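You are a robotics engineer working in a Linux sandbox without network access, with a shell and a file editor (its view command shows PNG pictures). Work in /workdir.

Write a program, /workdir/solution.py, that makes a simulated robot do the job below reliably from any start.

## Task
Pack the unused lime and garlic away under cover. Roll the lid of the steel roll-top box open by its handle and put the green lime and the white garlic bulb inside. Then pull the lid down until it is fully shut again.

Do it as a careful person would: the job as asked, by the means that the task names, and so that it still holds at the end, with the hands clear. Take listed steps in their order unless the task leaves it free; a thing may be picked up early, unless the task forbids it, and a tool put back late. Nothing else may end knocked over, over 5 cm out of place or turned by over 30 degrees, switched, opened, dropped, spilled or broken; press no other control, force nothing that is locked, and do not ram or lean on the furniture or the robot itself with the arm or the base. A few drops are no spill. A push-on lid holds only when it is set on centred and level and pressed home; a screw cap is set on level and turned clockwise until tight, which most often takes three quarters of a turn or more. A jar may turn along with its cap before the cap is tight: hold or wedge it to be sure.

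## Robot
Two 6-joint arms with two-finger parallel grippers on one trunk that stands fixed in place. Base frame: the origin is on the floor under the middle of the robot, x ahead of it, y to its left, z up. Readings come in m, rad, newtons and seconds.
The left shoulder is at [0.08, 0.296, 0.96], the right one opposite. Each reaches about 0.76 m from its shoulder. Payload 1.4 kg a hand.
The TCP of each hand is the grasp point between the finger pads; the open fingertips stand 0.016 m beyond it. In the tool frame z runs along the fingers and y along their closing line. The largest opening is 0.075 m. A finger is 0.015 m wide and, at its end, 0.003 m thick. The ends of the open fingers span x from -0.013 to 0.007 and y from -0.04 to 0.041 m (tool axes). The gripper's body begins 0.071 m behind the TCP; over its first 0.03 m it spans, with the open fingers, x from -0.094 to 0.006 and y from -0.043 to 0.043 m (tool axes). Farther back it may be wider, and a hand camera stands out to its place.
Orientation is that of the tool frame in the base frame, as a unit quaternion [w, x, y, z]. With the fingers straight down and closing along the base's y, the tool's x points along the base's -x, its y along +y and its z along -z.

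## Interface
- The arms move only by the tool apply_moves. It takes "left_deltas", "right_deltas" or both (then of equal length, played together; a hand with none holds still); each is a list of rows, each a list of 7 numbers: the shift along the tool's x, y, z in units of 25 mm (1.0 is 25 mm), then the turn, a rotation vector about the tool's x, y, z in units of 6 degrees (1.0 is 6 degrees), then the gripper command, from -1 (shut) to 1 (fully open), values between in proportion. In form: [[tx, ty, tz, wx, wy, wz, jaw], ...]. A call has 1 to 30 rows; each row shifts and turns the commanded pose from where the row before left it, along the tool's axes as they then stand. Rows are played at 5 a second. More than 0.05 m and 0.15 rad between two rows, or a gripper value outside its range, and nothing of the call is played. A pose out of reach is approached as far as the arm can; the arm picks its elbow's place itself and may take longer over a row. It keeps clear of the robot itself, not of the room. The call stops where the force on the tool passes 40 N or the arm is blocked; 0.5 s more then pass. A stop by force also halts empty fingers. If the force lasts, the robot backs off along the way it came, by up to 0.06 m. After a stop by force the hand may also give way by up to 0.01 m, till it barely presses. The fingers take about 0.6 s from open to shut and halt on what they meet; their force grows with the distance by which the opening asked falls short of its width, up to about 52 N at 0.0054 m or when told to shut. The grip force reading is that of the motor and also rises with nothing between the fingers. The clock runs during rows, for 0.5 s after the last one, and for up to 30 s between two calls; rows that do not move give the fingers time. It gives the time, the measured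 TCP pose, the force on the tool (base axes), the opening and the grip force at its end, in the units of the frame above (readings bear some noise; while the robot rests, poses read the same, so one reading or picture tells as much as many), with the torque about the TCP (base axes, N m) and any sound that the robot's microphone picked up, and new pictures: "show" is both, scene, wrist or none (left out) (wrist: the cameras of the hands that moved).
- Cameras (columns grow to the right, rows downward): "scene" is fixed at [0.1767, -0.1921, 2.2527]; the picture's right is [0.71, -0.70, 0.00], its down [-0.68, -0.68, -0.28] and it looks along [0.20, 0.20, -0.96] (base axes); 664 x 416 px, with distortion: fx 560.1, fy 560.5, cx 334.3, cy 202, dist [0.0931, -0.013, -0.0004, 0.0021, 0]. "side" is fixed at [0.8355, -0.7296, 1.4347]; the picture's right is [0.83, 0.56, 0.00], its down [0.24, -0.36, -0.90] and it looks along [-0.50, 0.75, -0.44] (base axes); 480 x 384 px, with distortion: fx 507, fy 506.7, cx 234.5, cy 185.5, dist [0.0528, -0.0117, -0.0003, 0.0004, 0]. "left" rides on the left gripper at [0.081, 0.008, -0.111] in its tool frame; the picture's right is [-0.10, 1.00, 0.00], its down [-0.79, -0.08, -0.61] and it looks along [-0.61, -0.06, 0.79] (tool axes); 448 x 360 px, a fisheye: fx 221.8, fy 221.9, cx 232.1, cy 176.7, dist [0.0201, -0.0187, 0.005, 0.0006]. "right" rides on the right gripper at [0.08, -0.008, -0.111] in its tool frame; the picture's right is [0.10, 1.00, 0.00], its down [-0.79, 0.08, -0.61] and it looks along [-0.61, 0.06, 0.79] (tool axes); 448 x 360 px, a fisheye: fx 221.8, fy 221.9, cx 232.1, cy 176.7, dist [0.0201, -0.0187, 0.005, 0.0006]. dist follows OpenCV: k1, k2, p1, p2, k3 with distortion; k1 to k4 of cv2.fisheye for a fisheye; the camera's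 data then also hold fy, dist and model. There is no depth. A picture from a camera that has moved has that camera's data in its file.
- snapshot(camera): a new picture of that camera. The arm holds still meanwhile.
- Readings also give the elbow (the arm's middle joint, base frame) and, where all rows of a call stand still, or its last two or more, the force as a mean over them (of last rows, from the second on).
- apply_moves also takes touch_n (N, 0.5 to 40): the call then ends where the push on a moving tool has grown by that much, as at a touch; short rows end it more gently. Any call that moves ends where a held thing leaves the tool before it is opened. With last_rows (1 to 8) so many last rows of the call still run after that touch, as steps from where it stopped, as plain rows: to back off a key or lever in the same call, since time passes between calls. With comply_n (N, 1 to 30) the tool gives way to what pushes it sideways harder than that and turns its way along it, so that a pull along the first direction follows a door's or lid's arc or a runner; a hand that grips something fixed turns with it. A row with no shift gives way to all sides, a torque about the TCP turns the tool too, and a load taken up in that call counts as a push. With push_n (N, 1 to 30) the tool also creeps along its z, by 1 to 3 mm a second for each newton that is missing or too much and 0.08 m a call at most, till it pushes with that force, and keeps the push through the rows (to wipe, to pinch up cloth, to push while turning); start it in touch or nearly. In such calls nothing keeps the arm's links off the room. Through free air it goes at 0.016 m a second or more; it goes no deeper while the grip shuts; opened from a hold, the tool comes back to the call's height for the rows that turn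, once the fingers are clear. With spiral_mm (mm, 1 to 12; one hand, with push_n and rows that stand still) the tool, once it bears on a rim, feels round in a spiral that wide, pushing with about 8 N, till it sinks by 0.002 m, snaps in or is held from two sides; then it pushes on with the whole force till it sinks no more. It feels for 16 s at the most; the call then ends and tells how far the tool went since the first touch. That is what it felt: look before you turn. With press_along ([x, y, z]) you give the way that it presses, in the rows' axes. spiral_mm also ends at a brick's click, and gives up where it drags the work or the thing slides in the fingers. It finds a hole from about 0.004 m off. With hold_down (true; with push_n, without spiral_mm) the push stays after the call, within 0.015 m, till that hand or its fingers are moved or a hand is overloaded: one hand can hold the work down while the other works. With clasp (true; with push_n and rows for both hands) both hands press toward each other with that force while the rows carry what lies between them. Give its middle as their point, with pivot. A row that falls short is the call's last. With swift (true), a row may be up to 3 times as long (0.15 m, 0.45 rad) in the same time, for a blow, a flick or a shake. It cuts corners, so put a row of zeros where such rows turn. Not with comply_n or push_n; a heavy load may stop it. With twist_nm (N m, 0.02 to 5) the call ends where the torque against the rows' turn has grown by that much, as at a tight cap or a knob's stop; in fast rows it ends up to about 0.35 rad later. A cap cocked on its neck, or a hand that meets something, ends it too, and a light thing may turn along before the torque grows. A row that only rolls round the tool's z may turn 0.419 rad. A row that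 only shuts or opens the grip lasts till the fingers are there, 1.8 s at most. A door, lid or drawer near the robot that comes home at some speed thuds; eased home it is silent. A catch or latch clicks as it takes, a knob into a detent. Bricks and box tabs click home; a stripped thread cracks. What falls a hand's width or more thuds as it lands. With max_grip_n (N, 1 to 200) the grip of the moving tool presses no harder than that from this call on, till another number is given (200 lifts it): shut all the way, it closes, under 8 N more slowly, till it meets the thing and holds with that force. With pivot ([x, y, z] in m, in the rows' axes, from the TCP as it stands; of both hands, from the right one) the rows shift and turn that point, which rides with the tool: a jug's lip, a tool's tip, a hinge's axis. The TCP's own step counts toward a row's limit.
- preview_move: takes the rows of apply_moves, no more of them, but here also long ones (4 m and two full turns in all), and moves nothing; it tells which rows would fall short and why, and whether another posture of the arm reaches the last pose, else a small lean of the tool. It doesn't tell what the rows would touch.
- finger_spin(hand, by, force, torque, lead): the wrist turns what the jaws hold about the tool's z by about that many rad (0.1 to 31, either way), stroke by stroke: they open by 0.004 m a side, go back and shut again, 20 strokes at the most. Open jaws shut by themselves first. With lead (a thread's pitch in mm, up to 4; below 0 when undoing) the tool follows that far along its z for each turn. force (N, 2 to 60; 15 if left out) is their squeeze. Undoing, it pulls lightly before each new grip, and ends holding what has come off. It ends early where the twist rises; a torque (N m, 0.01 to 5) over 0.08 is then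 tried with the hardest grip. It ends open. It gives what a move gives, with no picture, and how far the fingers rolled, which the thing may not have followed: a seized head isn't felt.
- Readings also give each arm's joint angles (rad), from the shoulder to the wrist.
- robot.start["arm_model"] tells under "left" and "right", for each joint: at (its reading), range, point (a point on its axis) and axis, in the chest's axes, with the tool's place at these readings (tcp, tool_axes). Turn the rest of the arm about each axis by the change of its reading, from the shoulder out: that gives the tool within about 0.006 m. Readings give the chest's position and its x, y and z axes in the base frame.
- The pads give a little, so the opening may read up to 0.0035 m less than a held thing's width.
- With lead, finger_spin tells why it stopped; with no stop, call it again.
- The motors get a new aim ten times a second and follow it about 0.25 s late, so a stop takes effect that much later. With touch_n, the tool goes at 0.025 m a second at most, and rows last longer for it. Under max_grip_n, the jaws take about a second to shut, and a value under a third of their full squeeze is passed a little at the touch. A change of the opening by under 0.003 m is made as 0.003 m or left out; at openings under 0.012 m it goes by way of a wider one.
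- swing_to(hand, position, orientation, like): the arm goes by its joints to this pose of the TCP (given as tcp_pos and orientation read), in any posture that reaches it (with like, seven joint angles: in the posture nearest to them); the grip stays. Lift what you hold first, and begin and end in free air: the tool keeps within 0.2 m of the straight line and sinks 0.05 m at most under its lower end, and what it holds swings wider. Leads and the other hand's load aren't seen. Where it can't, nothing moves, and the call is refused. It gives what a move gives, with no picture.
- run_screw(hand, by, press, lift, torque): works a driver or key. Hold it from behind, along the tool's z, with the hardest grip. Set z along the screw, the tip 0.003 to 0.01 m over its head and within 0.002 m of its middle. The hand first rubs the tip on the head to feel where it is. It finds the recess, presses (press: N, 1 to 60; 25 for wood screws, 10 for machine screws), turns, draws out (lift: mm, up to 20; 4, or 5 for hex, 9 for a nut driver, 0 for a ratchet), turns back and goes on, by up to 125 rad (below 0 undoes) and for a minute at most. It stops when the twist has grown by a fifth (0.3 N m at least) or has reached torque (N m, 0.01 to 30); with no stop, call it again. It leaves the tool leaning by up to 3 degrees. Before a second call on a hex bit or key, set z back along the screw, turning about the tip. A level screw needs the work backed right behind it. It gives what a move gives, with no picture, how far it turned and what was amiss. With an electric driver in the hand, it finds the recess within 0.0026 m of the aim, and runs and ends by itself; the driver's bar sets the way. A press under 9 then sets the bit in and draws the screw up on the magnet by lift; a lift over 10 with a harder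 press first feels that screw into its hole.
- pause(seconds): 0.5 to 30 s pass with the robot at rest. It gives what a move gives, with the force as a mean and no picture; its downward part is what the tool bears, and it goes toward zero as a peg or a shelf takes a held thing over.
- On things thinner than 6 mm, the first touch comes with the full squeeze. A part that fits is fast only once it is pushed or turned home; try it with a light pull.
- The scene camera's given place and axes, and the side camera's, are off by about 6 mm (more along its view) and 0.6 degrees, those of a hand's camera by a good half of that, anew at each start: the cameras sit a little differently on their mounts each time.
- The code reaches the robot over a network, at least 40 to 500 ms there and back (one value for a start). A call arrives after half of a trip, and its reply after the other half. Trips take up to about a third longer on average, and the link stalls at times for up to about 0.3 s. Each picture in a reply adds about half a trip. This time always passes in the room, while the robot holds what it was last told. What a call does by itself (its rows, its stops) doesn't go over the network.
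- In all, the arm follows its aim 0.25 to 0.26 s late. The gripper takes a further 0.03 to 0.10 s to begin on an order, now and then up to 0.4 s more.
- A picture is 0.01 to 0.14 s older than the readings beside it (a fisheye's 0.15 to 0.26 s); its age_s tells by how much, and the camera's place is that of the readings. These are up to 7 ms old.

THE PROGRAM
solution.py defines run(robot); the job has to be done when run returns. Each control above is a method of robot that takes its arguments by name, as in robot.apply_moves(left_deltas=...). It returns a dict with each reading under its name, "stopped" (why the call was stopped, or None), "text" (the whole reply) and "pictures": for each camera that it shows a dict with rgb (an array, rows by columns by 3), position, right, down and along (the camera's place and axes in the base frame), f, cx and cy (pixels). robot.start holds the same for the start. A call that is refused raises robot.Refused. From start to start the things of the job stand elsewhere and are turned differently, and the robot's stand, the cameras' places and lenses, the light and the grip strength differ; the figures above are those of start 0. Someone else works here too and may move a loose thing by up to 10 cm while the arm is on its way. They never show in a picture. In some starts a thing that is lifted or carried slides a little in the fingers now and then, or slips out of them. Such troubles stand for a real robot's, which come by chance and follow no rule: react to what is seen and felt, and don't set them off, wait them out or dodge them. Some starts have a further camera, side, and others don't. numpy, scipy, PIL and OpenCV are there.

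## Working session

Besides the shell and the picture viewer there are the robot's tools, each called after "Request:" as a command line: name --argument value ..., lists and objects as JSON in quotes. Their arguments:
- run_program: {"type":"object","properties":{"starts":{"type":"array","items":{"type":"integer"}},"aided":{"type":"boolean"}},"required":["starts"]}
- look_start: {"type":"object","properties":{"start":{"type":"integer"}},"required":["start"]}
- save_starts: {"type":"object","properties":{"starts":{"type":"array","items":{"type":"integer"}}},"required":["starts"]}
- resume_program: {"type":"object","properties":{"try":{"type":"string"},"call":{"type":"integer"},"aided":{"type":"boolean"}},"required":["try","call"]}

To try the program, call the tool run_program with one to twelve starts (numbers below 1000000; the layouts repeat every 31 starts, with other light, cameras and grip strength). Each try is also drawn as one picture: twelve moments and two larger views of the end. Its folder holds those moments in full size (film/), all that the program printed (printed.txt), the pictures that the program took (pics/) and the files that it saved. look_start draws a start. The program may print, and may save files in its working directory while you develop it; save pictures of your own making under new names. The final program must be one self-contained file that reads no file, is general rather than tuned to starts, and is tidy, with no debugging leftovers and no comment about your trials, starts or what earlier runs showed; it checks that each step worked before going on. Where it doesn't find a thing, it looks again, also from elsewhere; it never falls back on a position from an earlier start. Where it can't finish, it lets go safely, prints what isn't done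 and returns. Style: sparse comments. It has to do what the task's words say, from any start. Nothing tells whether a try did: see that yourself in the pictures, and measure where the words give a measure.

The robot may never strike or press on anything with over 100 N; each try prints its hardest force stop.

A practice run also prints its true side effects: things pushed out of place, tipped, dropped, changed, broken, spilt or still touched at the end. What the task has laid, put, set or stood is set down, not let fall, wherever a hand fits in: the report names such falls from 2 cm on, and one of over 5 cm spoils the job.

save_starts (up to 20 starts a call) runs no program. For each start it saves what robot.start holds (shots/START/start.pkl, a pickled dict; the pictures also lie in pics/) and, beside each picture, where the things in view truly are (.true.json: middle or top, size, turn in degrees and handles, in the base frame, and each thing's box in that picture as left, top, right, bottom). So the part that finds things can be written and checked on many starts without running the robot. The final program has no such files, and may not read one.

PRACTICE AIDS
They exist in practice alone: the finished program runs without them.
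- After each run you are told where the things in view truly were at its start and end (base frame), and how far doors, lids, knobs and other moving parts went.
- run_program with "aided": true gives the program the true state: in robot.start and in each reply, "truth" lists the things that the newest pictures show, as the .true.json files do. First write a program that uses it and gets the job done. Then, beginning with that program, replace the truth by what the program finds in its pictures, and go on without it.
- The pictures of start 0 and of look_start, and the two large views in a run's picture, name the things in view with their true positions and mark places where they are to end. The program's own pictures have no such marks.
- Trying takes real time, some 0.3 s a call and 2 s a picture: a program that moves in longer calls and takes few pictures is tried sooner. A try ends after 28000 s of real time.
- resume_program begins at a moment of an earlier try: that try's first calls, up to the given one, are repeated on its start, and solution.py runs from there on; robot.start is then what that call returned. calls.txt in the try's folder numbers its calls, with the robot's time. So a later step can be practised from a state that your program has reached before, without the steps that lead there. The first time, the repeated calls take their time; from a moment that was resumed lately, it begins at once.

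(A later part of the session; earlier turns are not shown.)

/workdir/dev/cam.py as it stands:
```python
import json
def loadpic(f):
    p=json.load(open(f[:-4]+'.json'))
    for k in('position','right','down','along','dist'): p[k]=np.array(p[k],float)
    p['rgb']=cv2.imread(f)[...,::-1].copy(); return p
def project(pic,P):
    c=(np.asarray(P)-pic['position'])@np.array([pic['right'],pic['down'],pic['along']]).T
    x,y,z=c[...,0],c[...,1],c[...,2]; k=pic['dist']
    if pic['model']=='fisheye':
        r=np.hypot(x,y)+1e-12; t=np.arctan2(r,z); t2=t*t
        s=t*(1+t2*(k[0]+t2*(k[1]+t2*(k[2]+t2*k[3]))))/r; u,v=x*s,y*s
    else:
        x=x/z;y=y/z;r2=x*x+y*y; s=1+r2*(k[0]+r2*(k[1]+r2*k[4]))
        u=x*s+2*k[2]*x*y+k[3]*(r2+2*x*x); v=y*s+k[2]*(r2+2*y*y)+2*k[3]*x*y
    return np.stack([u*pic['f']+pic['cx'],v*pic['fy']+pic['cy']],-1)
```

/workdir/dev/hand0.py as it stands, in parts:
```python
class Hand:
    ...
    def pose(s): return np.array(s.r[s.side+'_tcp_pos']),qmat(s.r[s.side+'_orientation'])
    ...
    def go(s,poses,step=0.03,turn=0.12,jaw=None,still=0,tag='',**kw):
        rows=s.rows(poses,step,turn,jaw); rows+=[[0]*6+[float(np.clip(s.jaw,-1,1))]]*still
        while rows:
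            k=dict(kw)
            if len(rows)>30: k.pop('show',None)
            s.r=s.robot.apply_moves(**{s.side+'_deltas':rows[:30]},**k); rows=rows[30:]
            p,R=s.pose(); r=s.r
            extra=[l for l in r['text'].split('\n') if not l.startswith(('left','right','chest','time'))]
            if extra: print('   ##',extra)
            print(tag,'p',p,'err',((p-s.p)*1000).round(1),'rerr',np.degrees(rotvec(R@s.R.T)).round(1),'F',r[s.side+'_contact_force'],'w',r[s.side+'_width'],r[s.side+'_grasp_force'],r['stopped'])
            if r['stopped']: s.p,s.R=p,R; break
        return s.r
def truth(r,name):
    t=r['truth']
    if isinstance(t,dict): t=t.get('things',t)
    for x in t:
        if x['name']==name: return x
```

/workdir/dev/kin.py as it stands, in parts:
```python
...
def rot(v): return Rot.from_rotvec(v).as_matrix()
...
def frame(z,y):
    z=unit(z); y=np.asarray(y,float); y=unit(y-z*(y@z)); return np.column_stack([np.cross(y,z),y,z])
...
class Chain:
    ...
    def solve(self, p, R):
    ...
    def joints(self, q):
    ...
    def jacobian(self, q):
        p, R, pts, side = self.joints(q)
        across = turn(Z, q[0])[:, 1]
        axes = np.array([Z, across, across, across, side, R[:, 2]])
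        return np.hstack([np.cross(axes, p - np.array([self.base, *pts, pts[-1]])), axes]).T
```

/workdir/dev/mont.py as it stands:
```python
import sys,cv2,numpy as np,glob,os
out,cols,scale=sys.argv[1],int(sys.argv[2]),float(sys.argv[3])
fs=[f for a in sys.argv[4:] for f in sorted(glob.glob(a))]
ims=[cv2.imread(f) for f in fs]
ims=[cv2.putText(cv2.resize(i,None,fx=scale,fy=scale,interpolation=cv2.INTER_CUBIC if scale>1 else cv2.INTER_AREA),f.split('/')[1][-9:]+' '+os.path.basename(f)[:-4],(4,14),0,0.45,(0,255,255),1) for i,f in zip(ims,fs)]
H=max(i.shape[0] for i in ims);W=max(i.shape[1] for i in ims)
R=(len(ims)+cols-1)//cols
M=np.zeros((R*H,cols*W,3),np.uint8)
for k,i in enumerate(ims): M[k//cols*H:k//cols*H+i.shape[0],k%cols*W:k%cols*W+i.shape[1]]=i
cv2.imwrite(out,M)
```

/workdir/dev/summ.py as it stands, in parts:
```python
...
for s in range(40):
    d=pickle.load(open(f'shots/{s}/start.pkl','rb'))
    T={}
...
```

View /workdir/dev/v.png

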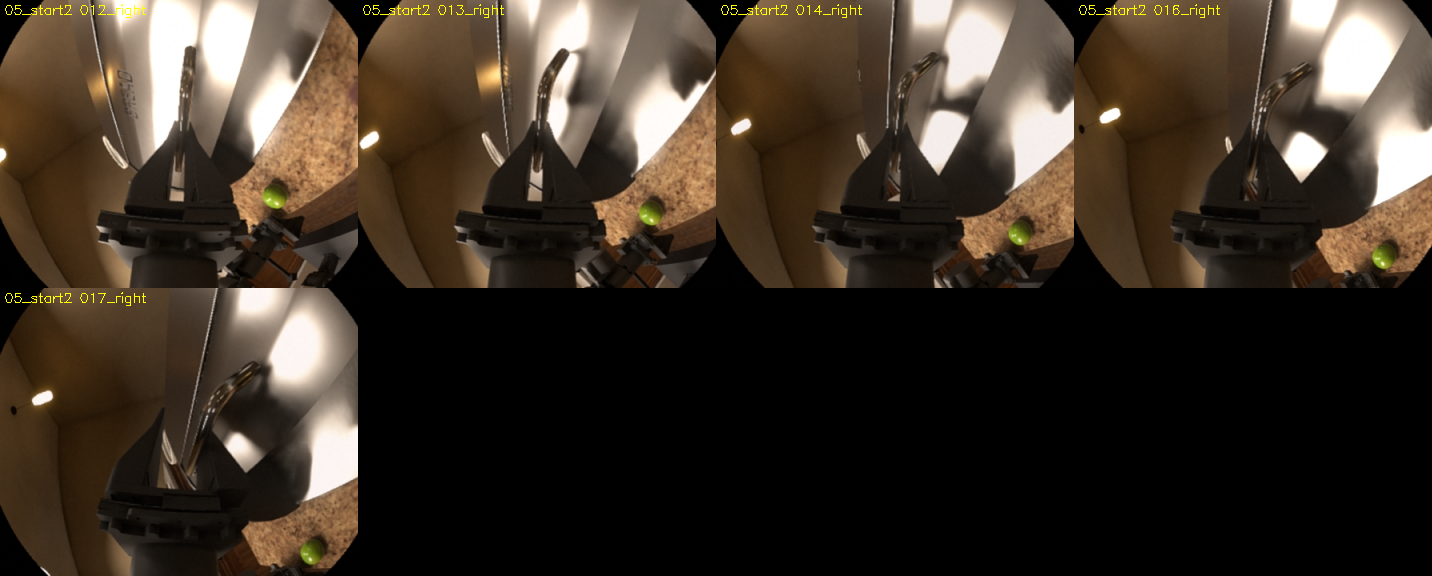

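```bash
cd /workdir; cat > dev/e3.py <<'E'
LOG=[]
KP=np.array([80,80,80,10,10,10.])
def run(robot):
    lid=truth(robot.start,'steel roll-top box lid')
    piv=np.array(lid['pivot']); H=np.array(lid['handles'][0])
    side='left' if piv[1]>0 else 'right'; sg=1 if side=='left' else -1
    L=Hand(robot,side); C=Chain(robot.start['arm_model'][side],np.array(robot.start['chest position']))
    sh=Y*sg*SHIFT
    def ori(pitch,yaw):
        z=np.array([np.cos(pitch),0,-np.sin(pitch)]); y=np.array([np.sin(pitch),0,np.cos(pitch)])
        return rot(y*yaw*sg)@frame(z,y*sg)
    def jgo(p,R,**kw):
        q0=C.solve(L.p,L.R); q1=C.solve(p,R); P,RR,_,_=C.joints(np.linspace(q0,q1,12)[1:])
        P[-1]=p;RR[-1]=R
        return L.go(list(zip(P,RR)),**kw)
    def log(tag):
        r=L.r; LOG.append(dict(tag=tag,cp=L.p,cR=L.R,r={k:v for k,v in r.items() if k not in('pictures','text')},side=side))
        t=truth(r,'steel roll-top box lid'); p,R=L.pose(); a=np.radians(t['now']+12.07); F=np.array(r.get(side+'_mean force',r[side+'_contact_force']))
        print(tag,t['now'],t['pivot'],t['axis'][0],'pitch %.0f'%np.degrees(np.arcsin(-R[2,2])),'Ft %.1f Fr %.1f'%(-F@[np.sin(a),0,np.cos(a)],-F@[-np.cos(a),0,np.sin(a)]),'Ty',r[side+'_torque'][1],'bar',((t['handles'][0]-p)@R*1000).round(0),r[side+'_width'],r[side+'_grasp_force'],r['stopped'] or '')
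    if L.p[2]<1: L.go([(L.p+[0,0,0.13],L.R)])
    yaw=np.radians(YAW)
    R=ori(np.radians(45),yaw); H=H+sh
    jgo(H-R[:,2]*0.1+[0,0,0.05],R,jaw=0,still=2,show='both')
    L.go([(H-R[:,2]*0.045,R)],still=2)
    L.go([(H,R)],step=0.015,still=2,show='wrist'); log('free')
    L.go([],jaw=-1,still=7,max_grip_n=GRIP,show='wrist'); log('grip')
    a0=np.arctan2(H[2]-piv[2],piv[0]-H[0]); rad=0.2055
    L.p,L.R=L.p,L.R
    piv=piv+L.pose()[0]-H+sh
    def at(b):
        p=piv+rad*np.array([-np.cos(a0+b),0,np.sin(a0+b)])
        for pitch in np.arange(45,-10,-0.5):
            R=ori(np.radians(pitch),yaw)
            if C.solve(p,R)[2]>0.55: break
        return p,R
    def now():
        d=L.pose()[0]-piv; return np.arctan2(d[2],-d[0])-a0
    def cmd(b,f,g):
        q=C.solve(*at(b)); a=a0+b
        F=f*np.array([np.sin(a),0,np.cos(a)])+g*np.array([np.cos(a),0,-np.sin(a)])
        return C.joints(q+C.jacobian(q)[:3].T@F/KP)[:2]
    def arc(goal,sgn,tag):
        f=2.;D=np.radians(6)
        for i in range(25):
            b=now()
            if sgn*(goal-b)<np.radians(1): break
            t=b+sgn*min(D,sgn*(goal-b))
            g=DOWN*np.clip((np.degrees(t)-25)/25,0,1)
            L.go([cmd(t,sgn*f,g)],step=0.006,still=2,show='wrist')
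            lag=np.degrees(sgn*(t-now()))
            log(tag+' f %.1f lag %.1f read %.1f |'%(f,lag,np.degrees(now())))
            f=np.clip(f+0.5*(lag-1),0,10)
            if L.r['stopped']: break
    arc(np.radians(76),1,'open')
    b=now(); L.go([at(b)],still=2)
    L.go([],jaw=-0.2,still=4,show='both'); log('rel')
    L.go([],jaw=-1,still=7,max_grip_n=GRIP,show='wrist'); log('grip')
    arc(0,-1,'close')
    L.go([at(0)],still=2); L.go([],jaw=0,still=4)
    L.go([(L.p-L.R[:,2]*0.08,L.R)],still=2,show='both'); log('free')
    pickle.dump((LOG,robot.start['arm_model']),open('log.pkl','wb'))
E
sed -i "s/^            print(tag,'p'/            if VERB: print(tag,'p'/" dev/hand0.py
(cat dev/kin.py dev/hand0.py dev/e3.py; echo "VERB=0;YAW=0;GRIP=30;SHIFT=0.015;DOWN=0") > solution.py
```

```text
(no output)
```

Request:
run_program --starts '[2]' --aided true

```text
start 2: the program ran to its end; ended at 113 s after 56 calls; force stops 0; side effects: none; picture: runs/006_start2/film.png
truly, at the start (base frame, m): steel roll-top box lid middle [0.565, -0.074, 1.026], turned to -0.0 degrees (shut 0.0, open 78.0); lime middle [0.424, 0.127, 0.933], turned -15.0 degrees; garlic bulb middle [0.4, -0.171, 0.936], turned 66.0 degrees; prep bowl middle [0.475, -0.37, 0.944], turned 90.0 degrees; teaspoon middle [0.595, -0.35, 0.917], turned 94.0 degrees; chopping board leaf middle [0.468, -0.669, 0.919], turned to -0.0 degrees (shut 180.0, open 0.0); top utensil unit drawer middle [0.591, -0.548, 0.779], slid to 0.0 (shut 0.0, open 0.47); left pantry cupboard door middle [0.395, 0.273, 0.51], turned to 0.0 degrees (shut 0.0, open 108.0); kitchen roll middle [0.65, 0.37, 1.025], turned 90.0 degrees; second utensil unit drawer middle [0.591, -0.548, 0.635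], slid to 0.0 (shut 0.0, open 0.47)
truly, at the end (base frame, m): steel roll-top box lid middle [0.591, -0.068, 1.026], turned to -0.0 degrees (shut 0.0, open 78.0); lime middle [0.424, 0.127, 0.933], turned -15.0 degrees; garlic bulb middle [0.4, -0.171, 0.936], turned 66.0 degrees; steel roll-top box middle [0.658, -0.071, 1.002], turned -93.0 degrees; prep bowl middle [0.475, -0.37, 0.944], turned 90.0 degrees; teaspoon middle [0.595, -0.35, 0.917], turned 94.0 degrees; left pantry cupboard door middle [0.395, 0.273, 0.51], turned to 0.0 degrees (shut 0.0, open 108.0); kitchen roll middle [0.65, 0.37, 1.025], turned 90.0 degrees
truly, parts that move: steel roll-top box lid turns from 0 (shut) to 78 (open) degrees: -0 at the start, -0 to 68.3 on the way, -0 at the end; chopping board leaf turns from 180 (shut) to 0 (open) degrees: -0 at the start, -0 to -0 on the way, -0 at the end; top utensil unit drawer slides from 0 (shut) to 470 (open) mm: 0 at the start, 0 to 0 on the way, 0 at the end; left pantry cupboard door turns from 0 (shut) to 108 (open) degrees: 0 at the start, 0 to 0 on the way, 0 at the end; second utensil unit drawer slides from 0 (shut) to 470 (open) mm: 0 at the start, 0 to 0 on the way, 0 at the end
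ch 45 Ft -7.2 Fr 5.0 Ty -0.22 bar [-20.   4.   9.] 0.008 32.9 
close f 0.5 lag -0.3 read 30.6 | 25.3 [0.703, -0.073, 0.92] 0.04 pitch 45 Ft -6.6 Fr 7.5 Ty -0.12 bar [-19.   3.  10.] 0.0084 33.0 
close f 0.0 lag 0.0 read 24.6 | 19.8 [0.703, -0.073, 0.92] 0.04 pitch 45 Ft -6.0 Fr 9.4 Ty -0.13 bar [-19.   4.  10.] 0.008 33.0 
close f 0.0 lag -0.7 read 17.9 | 13.6 [0.703, -0.073, 0.92] 0.04 pitch 44 Ft -5.4 Fr 10.9 Ty -0.01 bar [-18.   3.  11.] 0.008 32.3 
close f 0.0 lag -0.0 read 11.8 | 8.1 [0.703, -0.073, 0.92] 0.04 pitch 44 Ft -4.0 Fr 11.8 Ty -0.08 bar [-19.   3.  12.] 0.008 30.9 
close f 0.0 lag 1.8 read 7.7 | 4.5 [0.703, -0.073, 0.92] 0.04 pitch 42 Ft -3.7 Fr 11.8 Ty -0.15 bar [-18.   3.  11.] 0.008 31.2 
close f 0.4 lag 2.4 read 4.0 | 1.3 [0.703, -0.073, 0.92] 0.04 pitch 42 Ft -3.0 Fr 12.1 Ty -0.18 bar [-18.   2.  12.] 0.008 31.8 
close f 1.1 lag 2.5 read 2.5 | 0.0 [0.703, -0.073, 0.92] 0.04 pitch 42 Ft -2.4 Fr 11.7 Ty -0.16 bar [-18.   2.  12.] 0.008 31.8 
close f 1.8 lag 2.4 read 2.4 | -0.0 [0.703, -0.073, 0.92] 0.04 pitch 42 Ft -2.1 Fr 9.6 Ty -0.12 bar [-18.   2.  12.] 0.008 31.8 
close f 2.6 lag 2.3 read 2.3 | -0.0 [0.703, -0.073, 0.92] 0.04 pitch 42 Ft -2.6 Fr 11.9 Ty 0.01 bar [-17.   2.  12.] 0.008 32.1 
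close f 3.2 lag 2.3 read 2.3 | -0.0 [0.703, -0.073, 0.92] 0.04 pitch 42 Ft -2.0 Fr 10.3 Ty -0.13 bar [-18.   1.  12.] 0.008 31.5 
close f 3.9 lag 2.2 read 2.2 | -0.0 [0.703, -0.073, 0.92] 0.04 pitch 42 Ft -2.3 Fr 11.7 Ty -0.07 bar [-18.   1.  12.] 0.008 31.5 
close f 4.4 lag 2.1 read 2.1 | -0.0 [0.703, -0.073, 0.92] 0.04 pitch 42 Ft -3.1 Fr 9.8 Ty -0.13 bar [-18.   1.  12.] 0.008 32.0 
close f 5.0 lag 2.0 read 2.0 | -0.0 [0.703, -0.073, 0.92] 0.04 pitch 42 Ft -4.2 Fr 11.1 Ty -0.1 bar [-17.   0.  12.] 0.008 31.8 
close f 5.5 lag 1.9 read 1.9 | -0.0 [0.703, -0.073, 0.92] 0.04 pitch 42 Ft -3.6 Fr 9.8 Ty -0.18 bar [-17.   0.  12.] 0.008 32.1 
close f 5.9 lag 1.8 read 1.8 | -0.0 [0.703, -0.073, 0.92] 0.04 pitch 42 Ft -3.7 Fr 10.1 Ty -0.17 bar [-17.  -0.  12.] 0.008 31.4 
close f 6.3 lag 1.8 read 1.8 | -0.0 [0.703, -0.073, 0.92] 0.04 pitch 42 Ft -3.2 Fr 9.7 Ty -0.17 bar [-17.  -1.  12.] 0.008 31.9 
close f 6.7 lag 1.8 read 1.8 | -0.0 [0.703, -0.073, 0.92] 0.04 pitch 42 Ft -5.8 Fr 11.7 Ty -0.02 bar [-17.  -1.  12.] 0.008 31.5 
close f 7.1 lag 1.7 read 1.7 | -0.0 [0.702, -0.073, 0.92] 0.04 pitch 42 Ft -6.5 Fr 12.3 Ty -0.06 bar [-17.  -1.  11.] 0.008 31.5 
free -0.0 [0.702, -0.073, 0.92] 0.04 pitch 46 Ft 2.4 Fr 1.3 Ty -0.01 bar [-25. -21.  96.] 0.038 0.0
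```

```bash
cd /workdir; cat $(ls -d runs/* | tail -1)/printed.txt | head -22
```

```text
free -0.0 [0.675, -0.074, 0.92] 0.0 pitch 45 Ft 0.1 Fr -2.3 Ty 0.0 bar [-17.   2.   3.] 0.038 0.0 
grip -0.0 [0.675, -0.074, 0.92] 0.0 pitch 44 Ft -0.3 Fr -1.3 Ty -0.01 bar [-16.   4.   3.] 0.008 35.8 
open f 2.0 lag 2.7 read 3.3 | 2.9 [0.675, -0.074, 0.92] 0.0 pitch 46 Ft 7.9 Fr -2.2 Ty -0.01 bar [-17.   6.   3.] 0.008 36.2 
open f 2.8 lag 2.4 read 6.9 | 6.4 [0.675, -0.074, 0.92] 0.0 pitch 46 Ft 7.4 Fr -2.1 Ty -0.03 bar [-17.   6.   4.] 0.008 35.7 
open f 3.5 lag 1.9 read 11.0 | 10.5 [0.675, -0.074, 0.92] 0.0 pitch 46 Ft 8.7 Fr -1.9 Ty 0.13 bar [-18.   5.   3.] 0.008 35.4 
open f 4.0 lag 2.3 read 14.7 | 14.0 [0.675, -0.074, 0.92] 0.0 pitch 47 Ft 5.1 Fr -0.8 Ty 0.24 bar [-18.   6.   3.] 0.008 35.8 
open f 4.7 lag 0.2 read 20.4 | 19.8 [0.675, -0.074, 0.92] 0.0 pitch 45 Ft 9.5 Fr -2.7 Ty 0.2 bar [-18.   5.   4.] 0.008 36.6 
open f 4.3 lag 0.0 read 26.4 | 25.8 [0.675, -0.074, 0.92] 0.0 pitch 45 Ft 10.0 Fr -1.7 Ty 0.19 bar [-18.   6.   5.] 0.008 36.8 
open f 3.8 lag -0.0 read 32.4 | 31.9 [0.675, -0.074, 0.92] 0.0 pitch 45 Ft 9.9 Fr -0.9 Ty 0.1 bar [-19.   5.   5.] 0.008 37.5 
open f 3.3 lag -0.6 read 39.1 | 38.7 [0.675, -0.074, 0.92] 0.0 pitch 45 Ft 11.5 Fr 0.2 Ty 0.07 bar [-19.   6.   5.] 0.008 36.6 
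open f 2.5 lag 0.9 read 44.2 | 43.9 [0.675, -0.074, 0.92] 0.0 pitch 44 Ft 11.8 Fr -0.0 Ty 0.15 bar [-19.   5.   5.] 0.008 35.0 
open f 2.4 lag 1.9 read 48.2 | 48.1 [0.675, -0.074, 0.92] 0.0 pitch 41 Ft 9.2 Fr -1.0 Ty 0.38 bar [-19.   5.   5.] 0.008 36.8 
open f 2.9 lag 1.0 read 53.2 | 53.3 [0.675, -0.074, 0.92] 0.0 pitch 37 Ft 3.3 Fr -0.9 Ty 0.28 bar [-19.   5.   5.] 0.0084 37.1 
open f 2.9 lag 0.3 read 58.9 | 59.3 [0.675, -0.074, 0.92] 0.0 pitch 33 Ft 3.0 Fr -0.5 Ty 0.22 bar [-19.   5.   5.] 0.008 36.7 
open f 2.5 lag 2.0 read 62.9 | 62.8 [0.677, -0.074, 0.92] 0.01 pitch 29 Ft 12.9 Fr 0.5 Ty 0.05 bar [-20.   4.   4.] 0.008 36.0 
open f 3.0 lag 2.7 read 66.2 | 63.6 [0.687, -0.076, 0.92] 0.04 pitch 27 Ft 7.3 Fr -2.6 Ty 0.15 bar [-19.   5.   4.] 0.008 35.2 
open f 3.9 lag 3.8 read 68.4 | 64.4 [0.692, -0.075, 0.921] 0.04 pitch 25 Ft 14.1 Fr -2.1 Ty 0.26 bar [-19.   5.   4.] 0.008 35.2 
open f 5.3 lag 2.9 read 71.5 | 65.4 [0.699, -0.074, 0.922] 0.04 pitch 23 Ft 17.7 Fr -0.6 Ty 0.29 bar [-20.   4.   4.] 0.008 35.4 
open f 6.3 lag 2.5 read 73.5 | 67.0 [0.701, -0.073, 0.924] 0.04 pitch 21 Ft 9.8 Fr -3.5 Ty 0.27 bar [-19.   4.   3.] 0.008 35.5 
open f 7.0 lag 2.0 read 74.0 | 67.4 [0.702, -0.073, 0.925] 0.05 pitch 20 Ft 11.4 Fr -2.2 Ty 0.26 bar [-19.   4.   3.] 0.008 36.3 
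open f 7.5 lag 1.9 read 74.1 | 67.5 [0.702, -0.073, 0.925] 0.05 pitch 20 Ft 12.9 Fr -1.5 Ty 0.29 bar [-19.   4.   3.] 0.008 35.9 
open f 8.0 lag 0.8 read 75.2 | 68.3 [0.703, -0.073, 0.926] 0.05 pitch 19 Ft 2.7 Fr -4.1 Ty 0.22 bar [-18.   5.   3.] 0.008 35.7 
```

```bash
cd /workdir; cat >> dev/cam.py <<'E'
def rectify(pic,z,x0=0.25,x1=1.0,y0=-0.5,y1=0.5,res=0.002):
    xs=np.arange(x1,x0,-res); ys=np.arange(y1,y0,-res)
    P=np.stack(np.broadcast_arrays(xs[:,None],ys[None,:],z),-1)
    uv=project(pic,P).astype(np.float32)
    return cv2.remap(pic['rgb'],uv[...,0],uv[...,1],cv2.INTER_LINEAR)
def tr(s):
    import glob
    T={}
    for f in glob.glob(f'shots/{s}/pics/*.true.json'):
        for t in json.load(open(f))['things']: T[t['name']]=t
    return T
E
python3 - <<'E'
exec(open('dev/kin.py').read());exec(open('dev/cam.py').read())
ims=[]
for s in range(31):
    pic=pickle.load(open(f'shots/{s}/start.pkl','rb'))['pictures']['scene']; T=tr(s); pv=T['steel roll-top box lid']['pivot']
    im=rectify(pic,0.96,pv[0]-0.0,pv[0]+0.32,pv[1]+0.0,pv[1]+0.35,0.002)[...,::-1].copy()
    cv2.rectangle(im,(int((0.35-0.18)/0.002),int((0.32-0.165)/0.002)),(175,160),(0,255,255),1)
    cv2.putText(im,str(s),(2,14),0,0.5,(255,255,255),1); ims.append(im[:160,:175])
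    if 'pomegranate' in T: print(s,T['pomegranate'],pv)
ims.append(ims[0]*0)
cv2.imwrite('dev/v.png',np.vstack([np.hstack(ims[i:i+8]) for i in range(0,32,8)]))
E
python3 dev/mont.py dev/v2.png 3 0.8 runs/006_start2/pics/000_scene.png runs/006_start2/pics/02[5-9]_scene.png runs/006_start2/pics/05*_scene.png
```

```text
(no output)
```

View /workdir/dev/v.png

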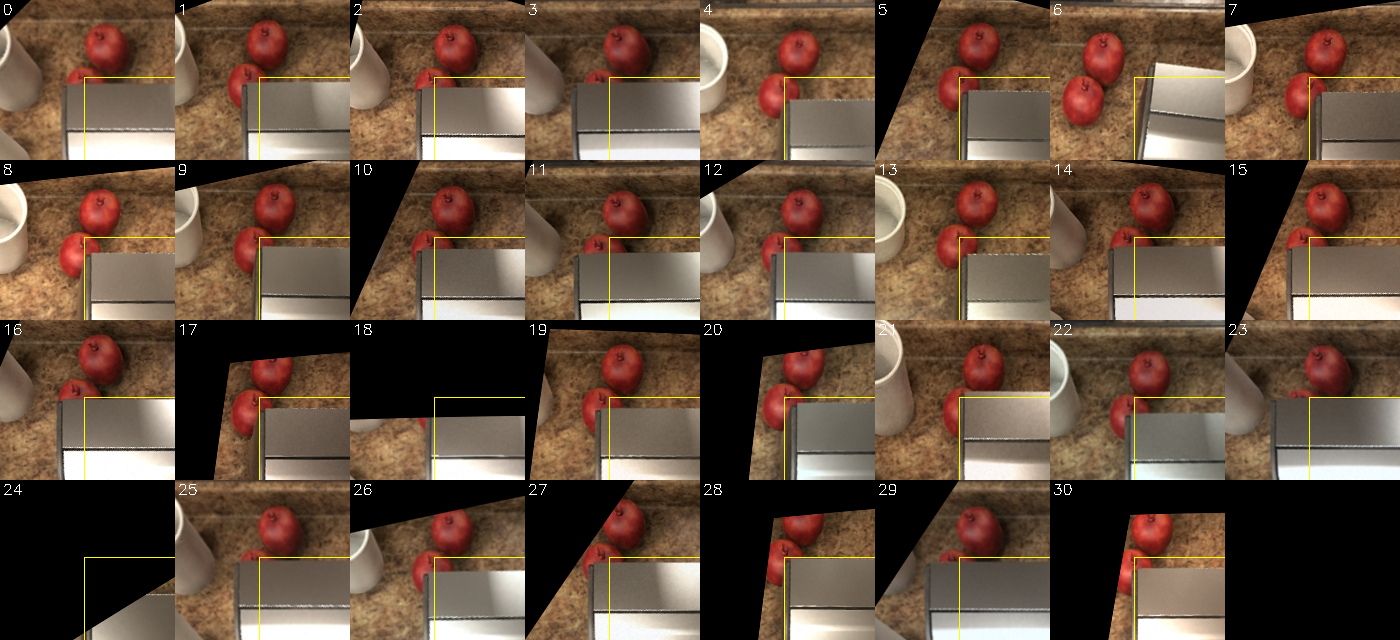

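View /workdir/dev/v2.png

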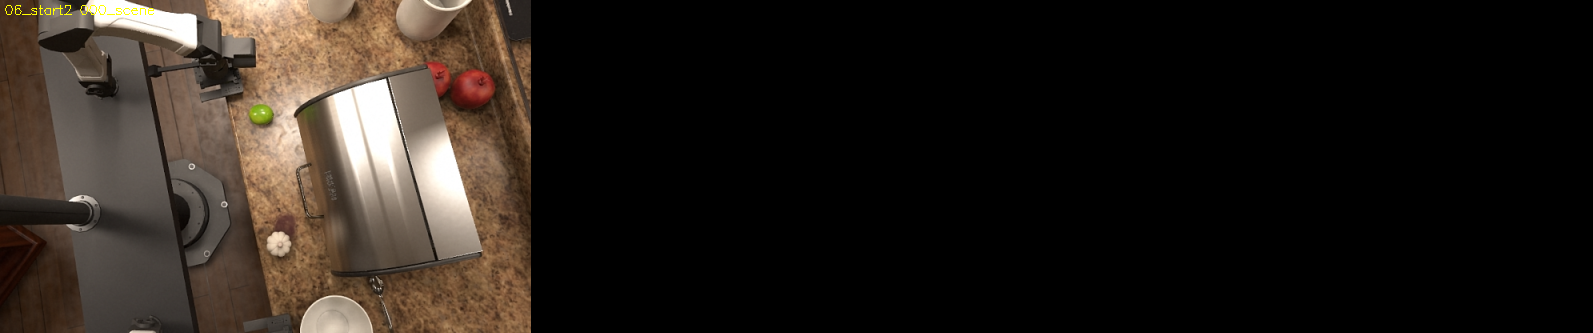

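Request:
run_program --starts '[6]' --aided true

```text
start 6: the program ran to its end; ended at 82 s after 41 calls; force stops 0; side effects: none; picture: runs/007_start6/film.png
truly, at the start (base frame, m): steel roll-top box lid middle [0.584, -0.05, 1.026], turned to -0.0 degrees (shut 0.0, open 78.0); lime middle [0.403, 0.123, 0.933], turned 26.0 degrees; garlic bulb middle [0.44, -0.15, 0.936], turned -109.0 degrees; prep bowl middle [0.475, -0.37, 0.944], turned 90.0 degrees; teaspoon middle [0.595, -0.35, 0.917], turned 94.0 degrees; left pantry cupboard door middle [0.395, 0.273, 0.51], turned to 0.0 degrees (shut 0.0, open 108.0); kitchen roll middle [0.65, 0.37, 1.025], turned 90.0 degrees; right pantry cupboard door middle [0.395, -0.071, 0.51], turned to 0.0 degrees (shut 0.0, open 108.0); steel roll-top box middle [0.65, -0.057, 1.002], turned -96.0 degrees; top utensil unit drawer middle [0.591, -0.548, 0.779], slid to 0.0 (shut 0.0, open 0.47)
truly, at the end (base frame, m): steel roll-top box lid middle [0.584, -0.05, 1.026], turned to -0.0 degrees (shut 0.0, open 78.0); lime middle [0.403, 0.123, 0.933], turned 26.0 degrees; garlic bulb middle [0.44, -0.15, 0.936], turned -109.0 degrees; steel roll-top box middle [0.65, -0.057, 1.002], turned -96.0 degrees; prep bowl middle [0.475, -0.37, 0.944], turned 90.0 degrees; teaspoon middle [0.595, -0.35, 0.917], turned 94.0 degrees; left pantry cupboard door middle [0.395, 0.273, 0.51], turned to 0.0 degrees (shut 0.0, open 108.0); kitchen roll middle [0.65, 0.37, 1.025], turned 90.0 degrees
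truly, parts that move: steel roll-top box lid turns from 0 (shut) to 78 (open) degrees: -0 at the start, -0 to 75.3 on the way, -0 at the end; left pantry cupboard door turns from 0 (shut) to 108 (open) degrees: 0 at the start, 0 to 0 on the way, 0 at the end; right pantry cupboard door turns from 0 (shut) to 108 (open) degrees: 0 at the start, 0 to 0 on the way, 0 at the end; top utensil unit drawer slides from 0 (shut) to 470 (open) mm: 0 at the start, 0 to 0 on the way, 0 at the end
62, 0.92] 0.11 pitch 19 Ft 4.5 Fr 0.8 Ty 0.19 bar [-15.  -1.  -2.] 0.0079 34.7 
open f 2.2 lag 0.4 read 75.2 | 74.9 [0.694, -0.062, 0.92] 0.11 pitch 14 Ft 1.4 Fr 0.3 Ty 0.11 bar [-14.  -2.  -3.] 0.0079 34.1 
rel 75.1 [0.694, -0.062, 0.92] 0.11 pitch 13 Ft -1.9 Fr -0.4 Ty 0.08 bar [-14.  -1.  -2.] 0.0297 0.0 
grip 75.3 [0.694, -0.062, 0.92] 0.11 pitch 14 Ft 2.2 Fr 0.3 Ty 0.07 bar [-16.  -2.  -2.] 0.0079 28.4 
close f 2.0 lag 1.9 read 71.0 | 71.8 [0.694, -0.062, 0.92] 0.11 pitch 17 Ft -12.4 Fr -0.6 Ty -0.16 bar [-13.  -2.   1.] 0.0079 29.3 
close f 2.4 lag 1.6 read 66.6 | 67.4 [0.694, -0.062, 0.92] 0.11 pitch 21 Ft -8.0 Fr -0.3 Ty -0.11 bar [-14.  -2.  -0.] 0.0079 29.0 
close f 2.7 lag 1.2 read 61.8 | 62.5 [0.694, -0.062, 0.92] 0.11 pitch 25 Ft -0.3 Fr -0.3 Ty -0.12 bar [-15.  -1.   1.] 0.0079 29.2 
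close f 2.8 lag 1.7 read 57.5 | 58.4 [0.694, -0.062, 0.92] 0.11 pitch 28 Ft -6.5 Fr 1.1 Ty -0.24 bar [-16.  -1.   0.] 0.0079 29.6 
close f 3.2 lag 1.2 read 52.7 | 53.6 [0.694, -0.062, 0.92] 0.11 pitch 32 Ft -5.6 Fr 0.0 Ty -0.14 bar [-15.  -0.   1.] 0.0083 30.4 
close f 3.3 lag 1.1 read 47.8 | 48.5 [0.694, -0.062, 0.92] 0.11 pitch 36 Ft -3.3 Fr 0.1 Ty -0.12 bar [-17.   0.   0.] 0.0083 30.5 
close f 3.3 lag -0.3 read 41.5 | 42.0 [0.694, -0.062, 0.92] 0.11 pitch 41 Ft -2.5 Fr -0.5 Ty -0.1 bar [-18.   1.   0.] 0.0079 29.3 
close f 2.7 lag 1.8 read 37.3 | 37.8 [0.694, -0.062, 0.92] 0.11 pitch 43 Ft -7.9 Fr 1.1 Ty -0.25 bar [-18.   2.   0.] 0.0083 29.6 
close f 3.1 lag 0.3 read 31.6 | 32.1 [0.694, -0.062, 0.92] 0.11 pitch 44 Ft -8.4 Fr 0.6 Ty -0.21 bar [-19.   2.   0.] 0.0083 30.8 
close f 2.7 lag -1.0 read 24.6 | 25.1 [0.694, -0.062, 0.92] 0.11 pitch 46 Ft -6.1 Fr 1.9 Ty -0.22 bar [-20.   2.  -1.] 0.0083 30.1 
close f 1.7 lag -1.0 read 17.6 | 18.0 [0.694, -0.062, 0.92] 0.11 pitch 45 Ft -4.5 Fr 2.4 Ty -0.14 bar [-20.   3.  -0.] 0.0083 30.5 
close f 0.7 lag 0.4 read 12.0 | 12.5 [0.694, -0.062, 0.92] 0.11 pitch 44 Ft -3.7 Fr 2.9 Ty -0.12 bar [-20.   2.  -0.] 0.0079 29.8 
close f 0.4 lag 0.1 read 6.1 | 6.5 [0.694, -0.062, 0.92] 0.11 pitch 44 Ft -2.4 Fr 3.2 Ty -0.16 bar [-20.   3.  -0.] 0.0079 29.0 
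close f 0.0 lag 1.3 read 1.4 | 1.9 [0.694, -0.062, 0.92] 0.11 pitch 44 Ft -1.7 Fr 2.3 Ty -0.18 bar [-21.   4.  -0.] 0.0079 29.1 
close f 0.2 lag 0.7 read 0.7 | 1.3 [0.694, -0.062, 0.92] 0.11 pitch 44 Ft -2.1 Fr 3.1 Ty -0.1 bar [-21.   3.  -0.] 0.0079 29.1 
   ## ['heard: thud']
free -0.0 [0.694, -0.062, 0.92] 0.11 pitch 46 Ft 1.9 Fr 1.4 Ty -0.04 bar [-38.  -2.  76.] 0.038 0.1
```

```bash
cd /workdir; grep open $(ls -d runs/* | tail -1)/printed.txt | cut -c1-100; python3 - <<'E'
import cv2,glob,numpy as np
fs=sorted(glob.glob('runs/006_start2/pics/*scene.png'));print(fs)
a=[cv2.resize(cv2.imread(f)[40:190,490:650],None,fx=2.2,fy=2.2,interpolation=cv2.INTER_CUBIC) for f in (fs[0],fs[-2],fs[-1])]
fs=sorted(glob.glob('runs/004_start0/pics/*side.png'))
a.append(cv2.resize(cv2.imread(fs[-1])[200:350,320:480],None,fx=2.2,fy=2.2,interpolation=cv2.INTER_CUBIC))
cv2.imwrite('dev/v.png',np.hstack(a))
E
```

```text
open f 2.0 lag 5.3 read 0.7 | 0.6 [0.694, -0.062, 0.92] 0.11 pitch 46 Ft 7.5 Fr 0.3 Ty -0.12 bar [-1
open f 4.1 lag 1.8 read 5.0 | 4.8 [0.694, -0.062, 0.92] 0.11 pitch 45 Ft 6.7 Fr 0.0 Ty -0.01 bar [-1
open f 4.5 lag 0.3 read 10.6 | 10.5 [0.694, -0.062, 0.92] 0.11 pitch 44 Ft 8.2 Fr -0.4 Ty 0.18 bar [
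open f 4.2 lag -2.1 read 18.7 | 18.6 [0.694, -0.062, 0.92] 0.11 pitch 42 Ft 8.5 Fr -0.9 Ty 0.07 bar 
open f 2.6 lag 0.7 read 24.0 | 23.9 [0.694, -0.062, 0.92] 0.11 pitch 44 Ft 10.3 Fr -1.3 Ty 0.09 bar 
open f 2.5 lag 0.7 read 29.3 | 29.2 [0.694, -0.062, 0.92] 0.11 pitch 44 Ft 12.2 Fr -1.5 Ty -0.11 bar
open f 2.4 lag 0.3 read 34.9 | 34.8 [0.694, -0.062, 0.92] 0.11 pitch 44 Ft 11.8 Fr -0.0 Ty 0.03 bar 
open f 2.0 lag 0.8 read 40.1 | 40.1 [0.694, -0.062, 0.92] 0.11 pitch 42 Ft 3.8 Fr 0.2 Ty 0.18 bar [-
open f 1.9 lag 2.0 read 44.1 | 44.2 [0.694, -0.062, 0.92] 0.11 pitch 39 Ft 7.8 Fr 0.2 Ty 0.08 bar [-
open f 2.4 lag 1.3 read 48.8 | 48.8 [0.694, -0.062, 0.92] 0.11 pitch 35 Ft 9.6 Fr 1.0 Ty 0.13 bar [-
open f 2.6 lag 0.9 read 53.9 | 54.0 [0.694, -0.062, 0.92] 0.11 pitch 31 Ft 3.4 Fr 1.0 Ty 0.12 bar [-
open f 2.5 lag 0.8 read 59.1 | 59.1 [0.694, -0.062, 0.92] 0.11 pitch 27 Ft 4.2 Fr 1.1 Ty 0.07 bar [-
open f 2.4 lag 0.8 read 64.3 | 64.3 [0.694, -0.062, 0.92] 0.11 pitch 23 Ft 5.1 Fr 0.7 Ty 0.21 bar [-
open f 2.3 lag 0.8 read 69.6 | 69.4 [0.694, -0.062, 0.92] 0.11 pitch 19 Ft 4.5 Fr 0.8 Ty 0.19 bar [-
open f 2.2 lag 0.4 read 75.2 | 74.9 [0.694, -0.062, 0.92] 0.11 pitch 14 Ft 1.4 Fr 0.3 Ty 0.11 bar [-
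['runs/006_start2/pics/000_scene.png', 'runs/006_start2/pics/002_scene.png', 'runs/006_start2/pics/034_scene.png', 'runs/006_start2/pics/071_scene.png']
```

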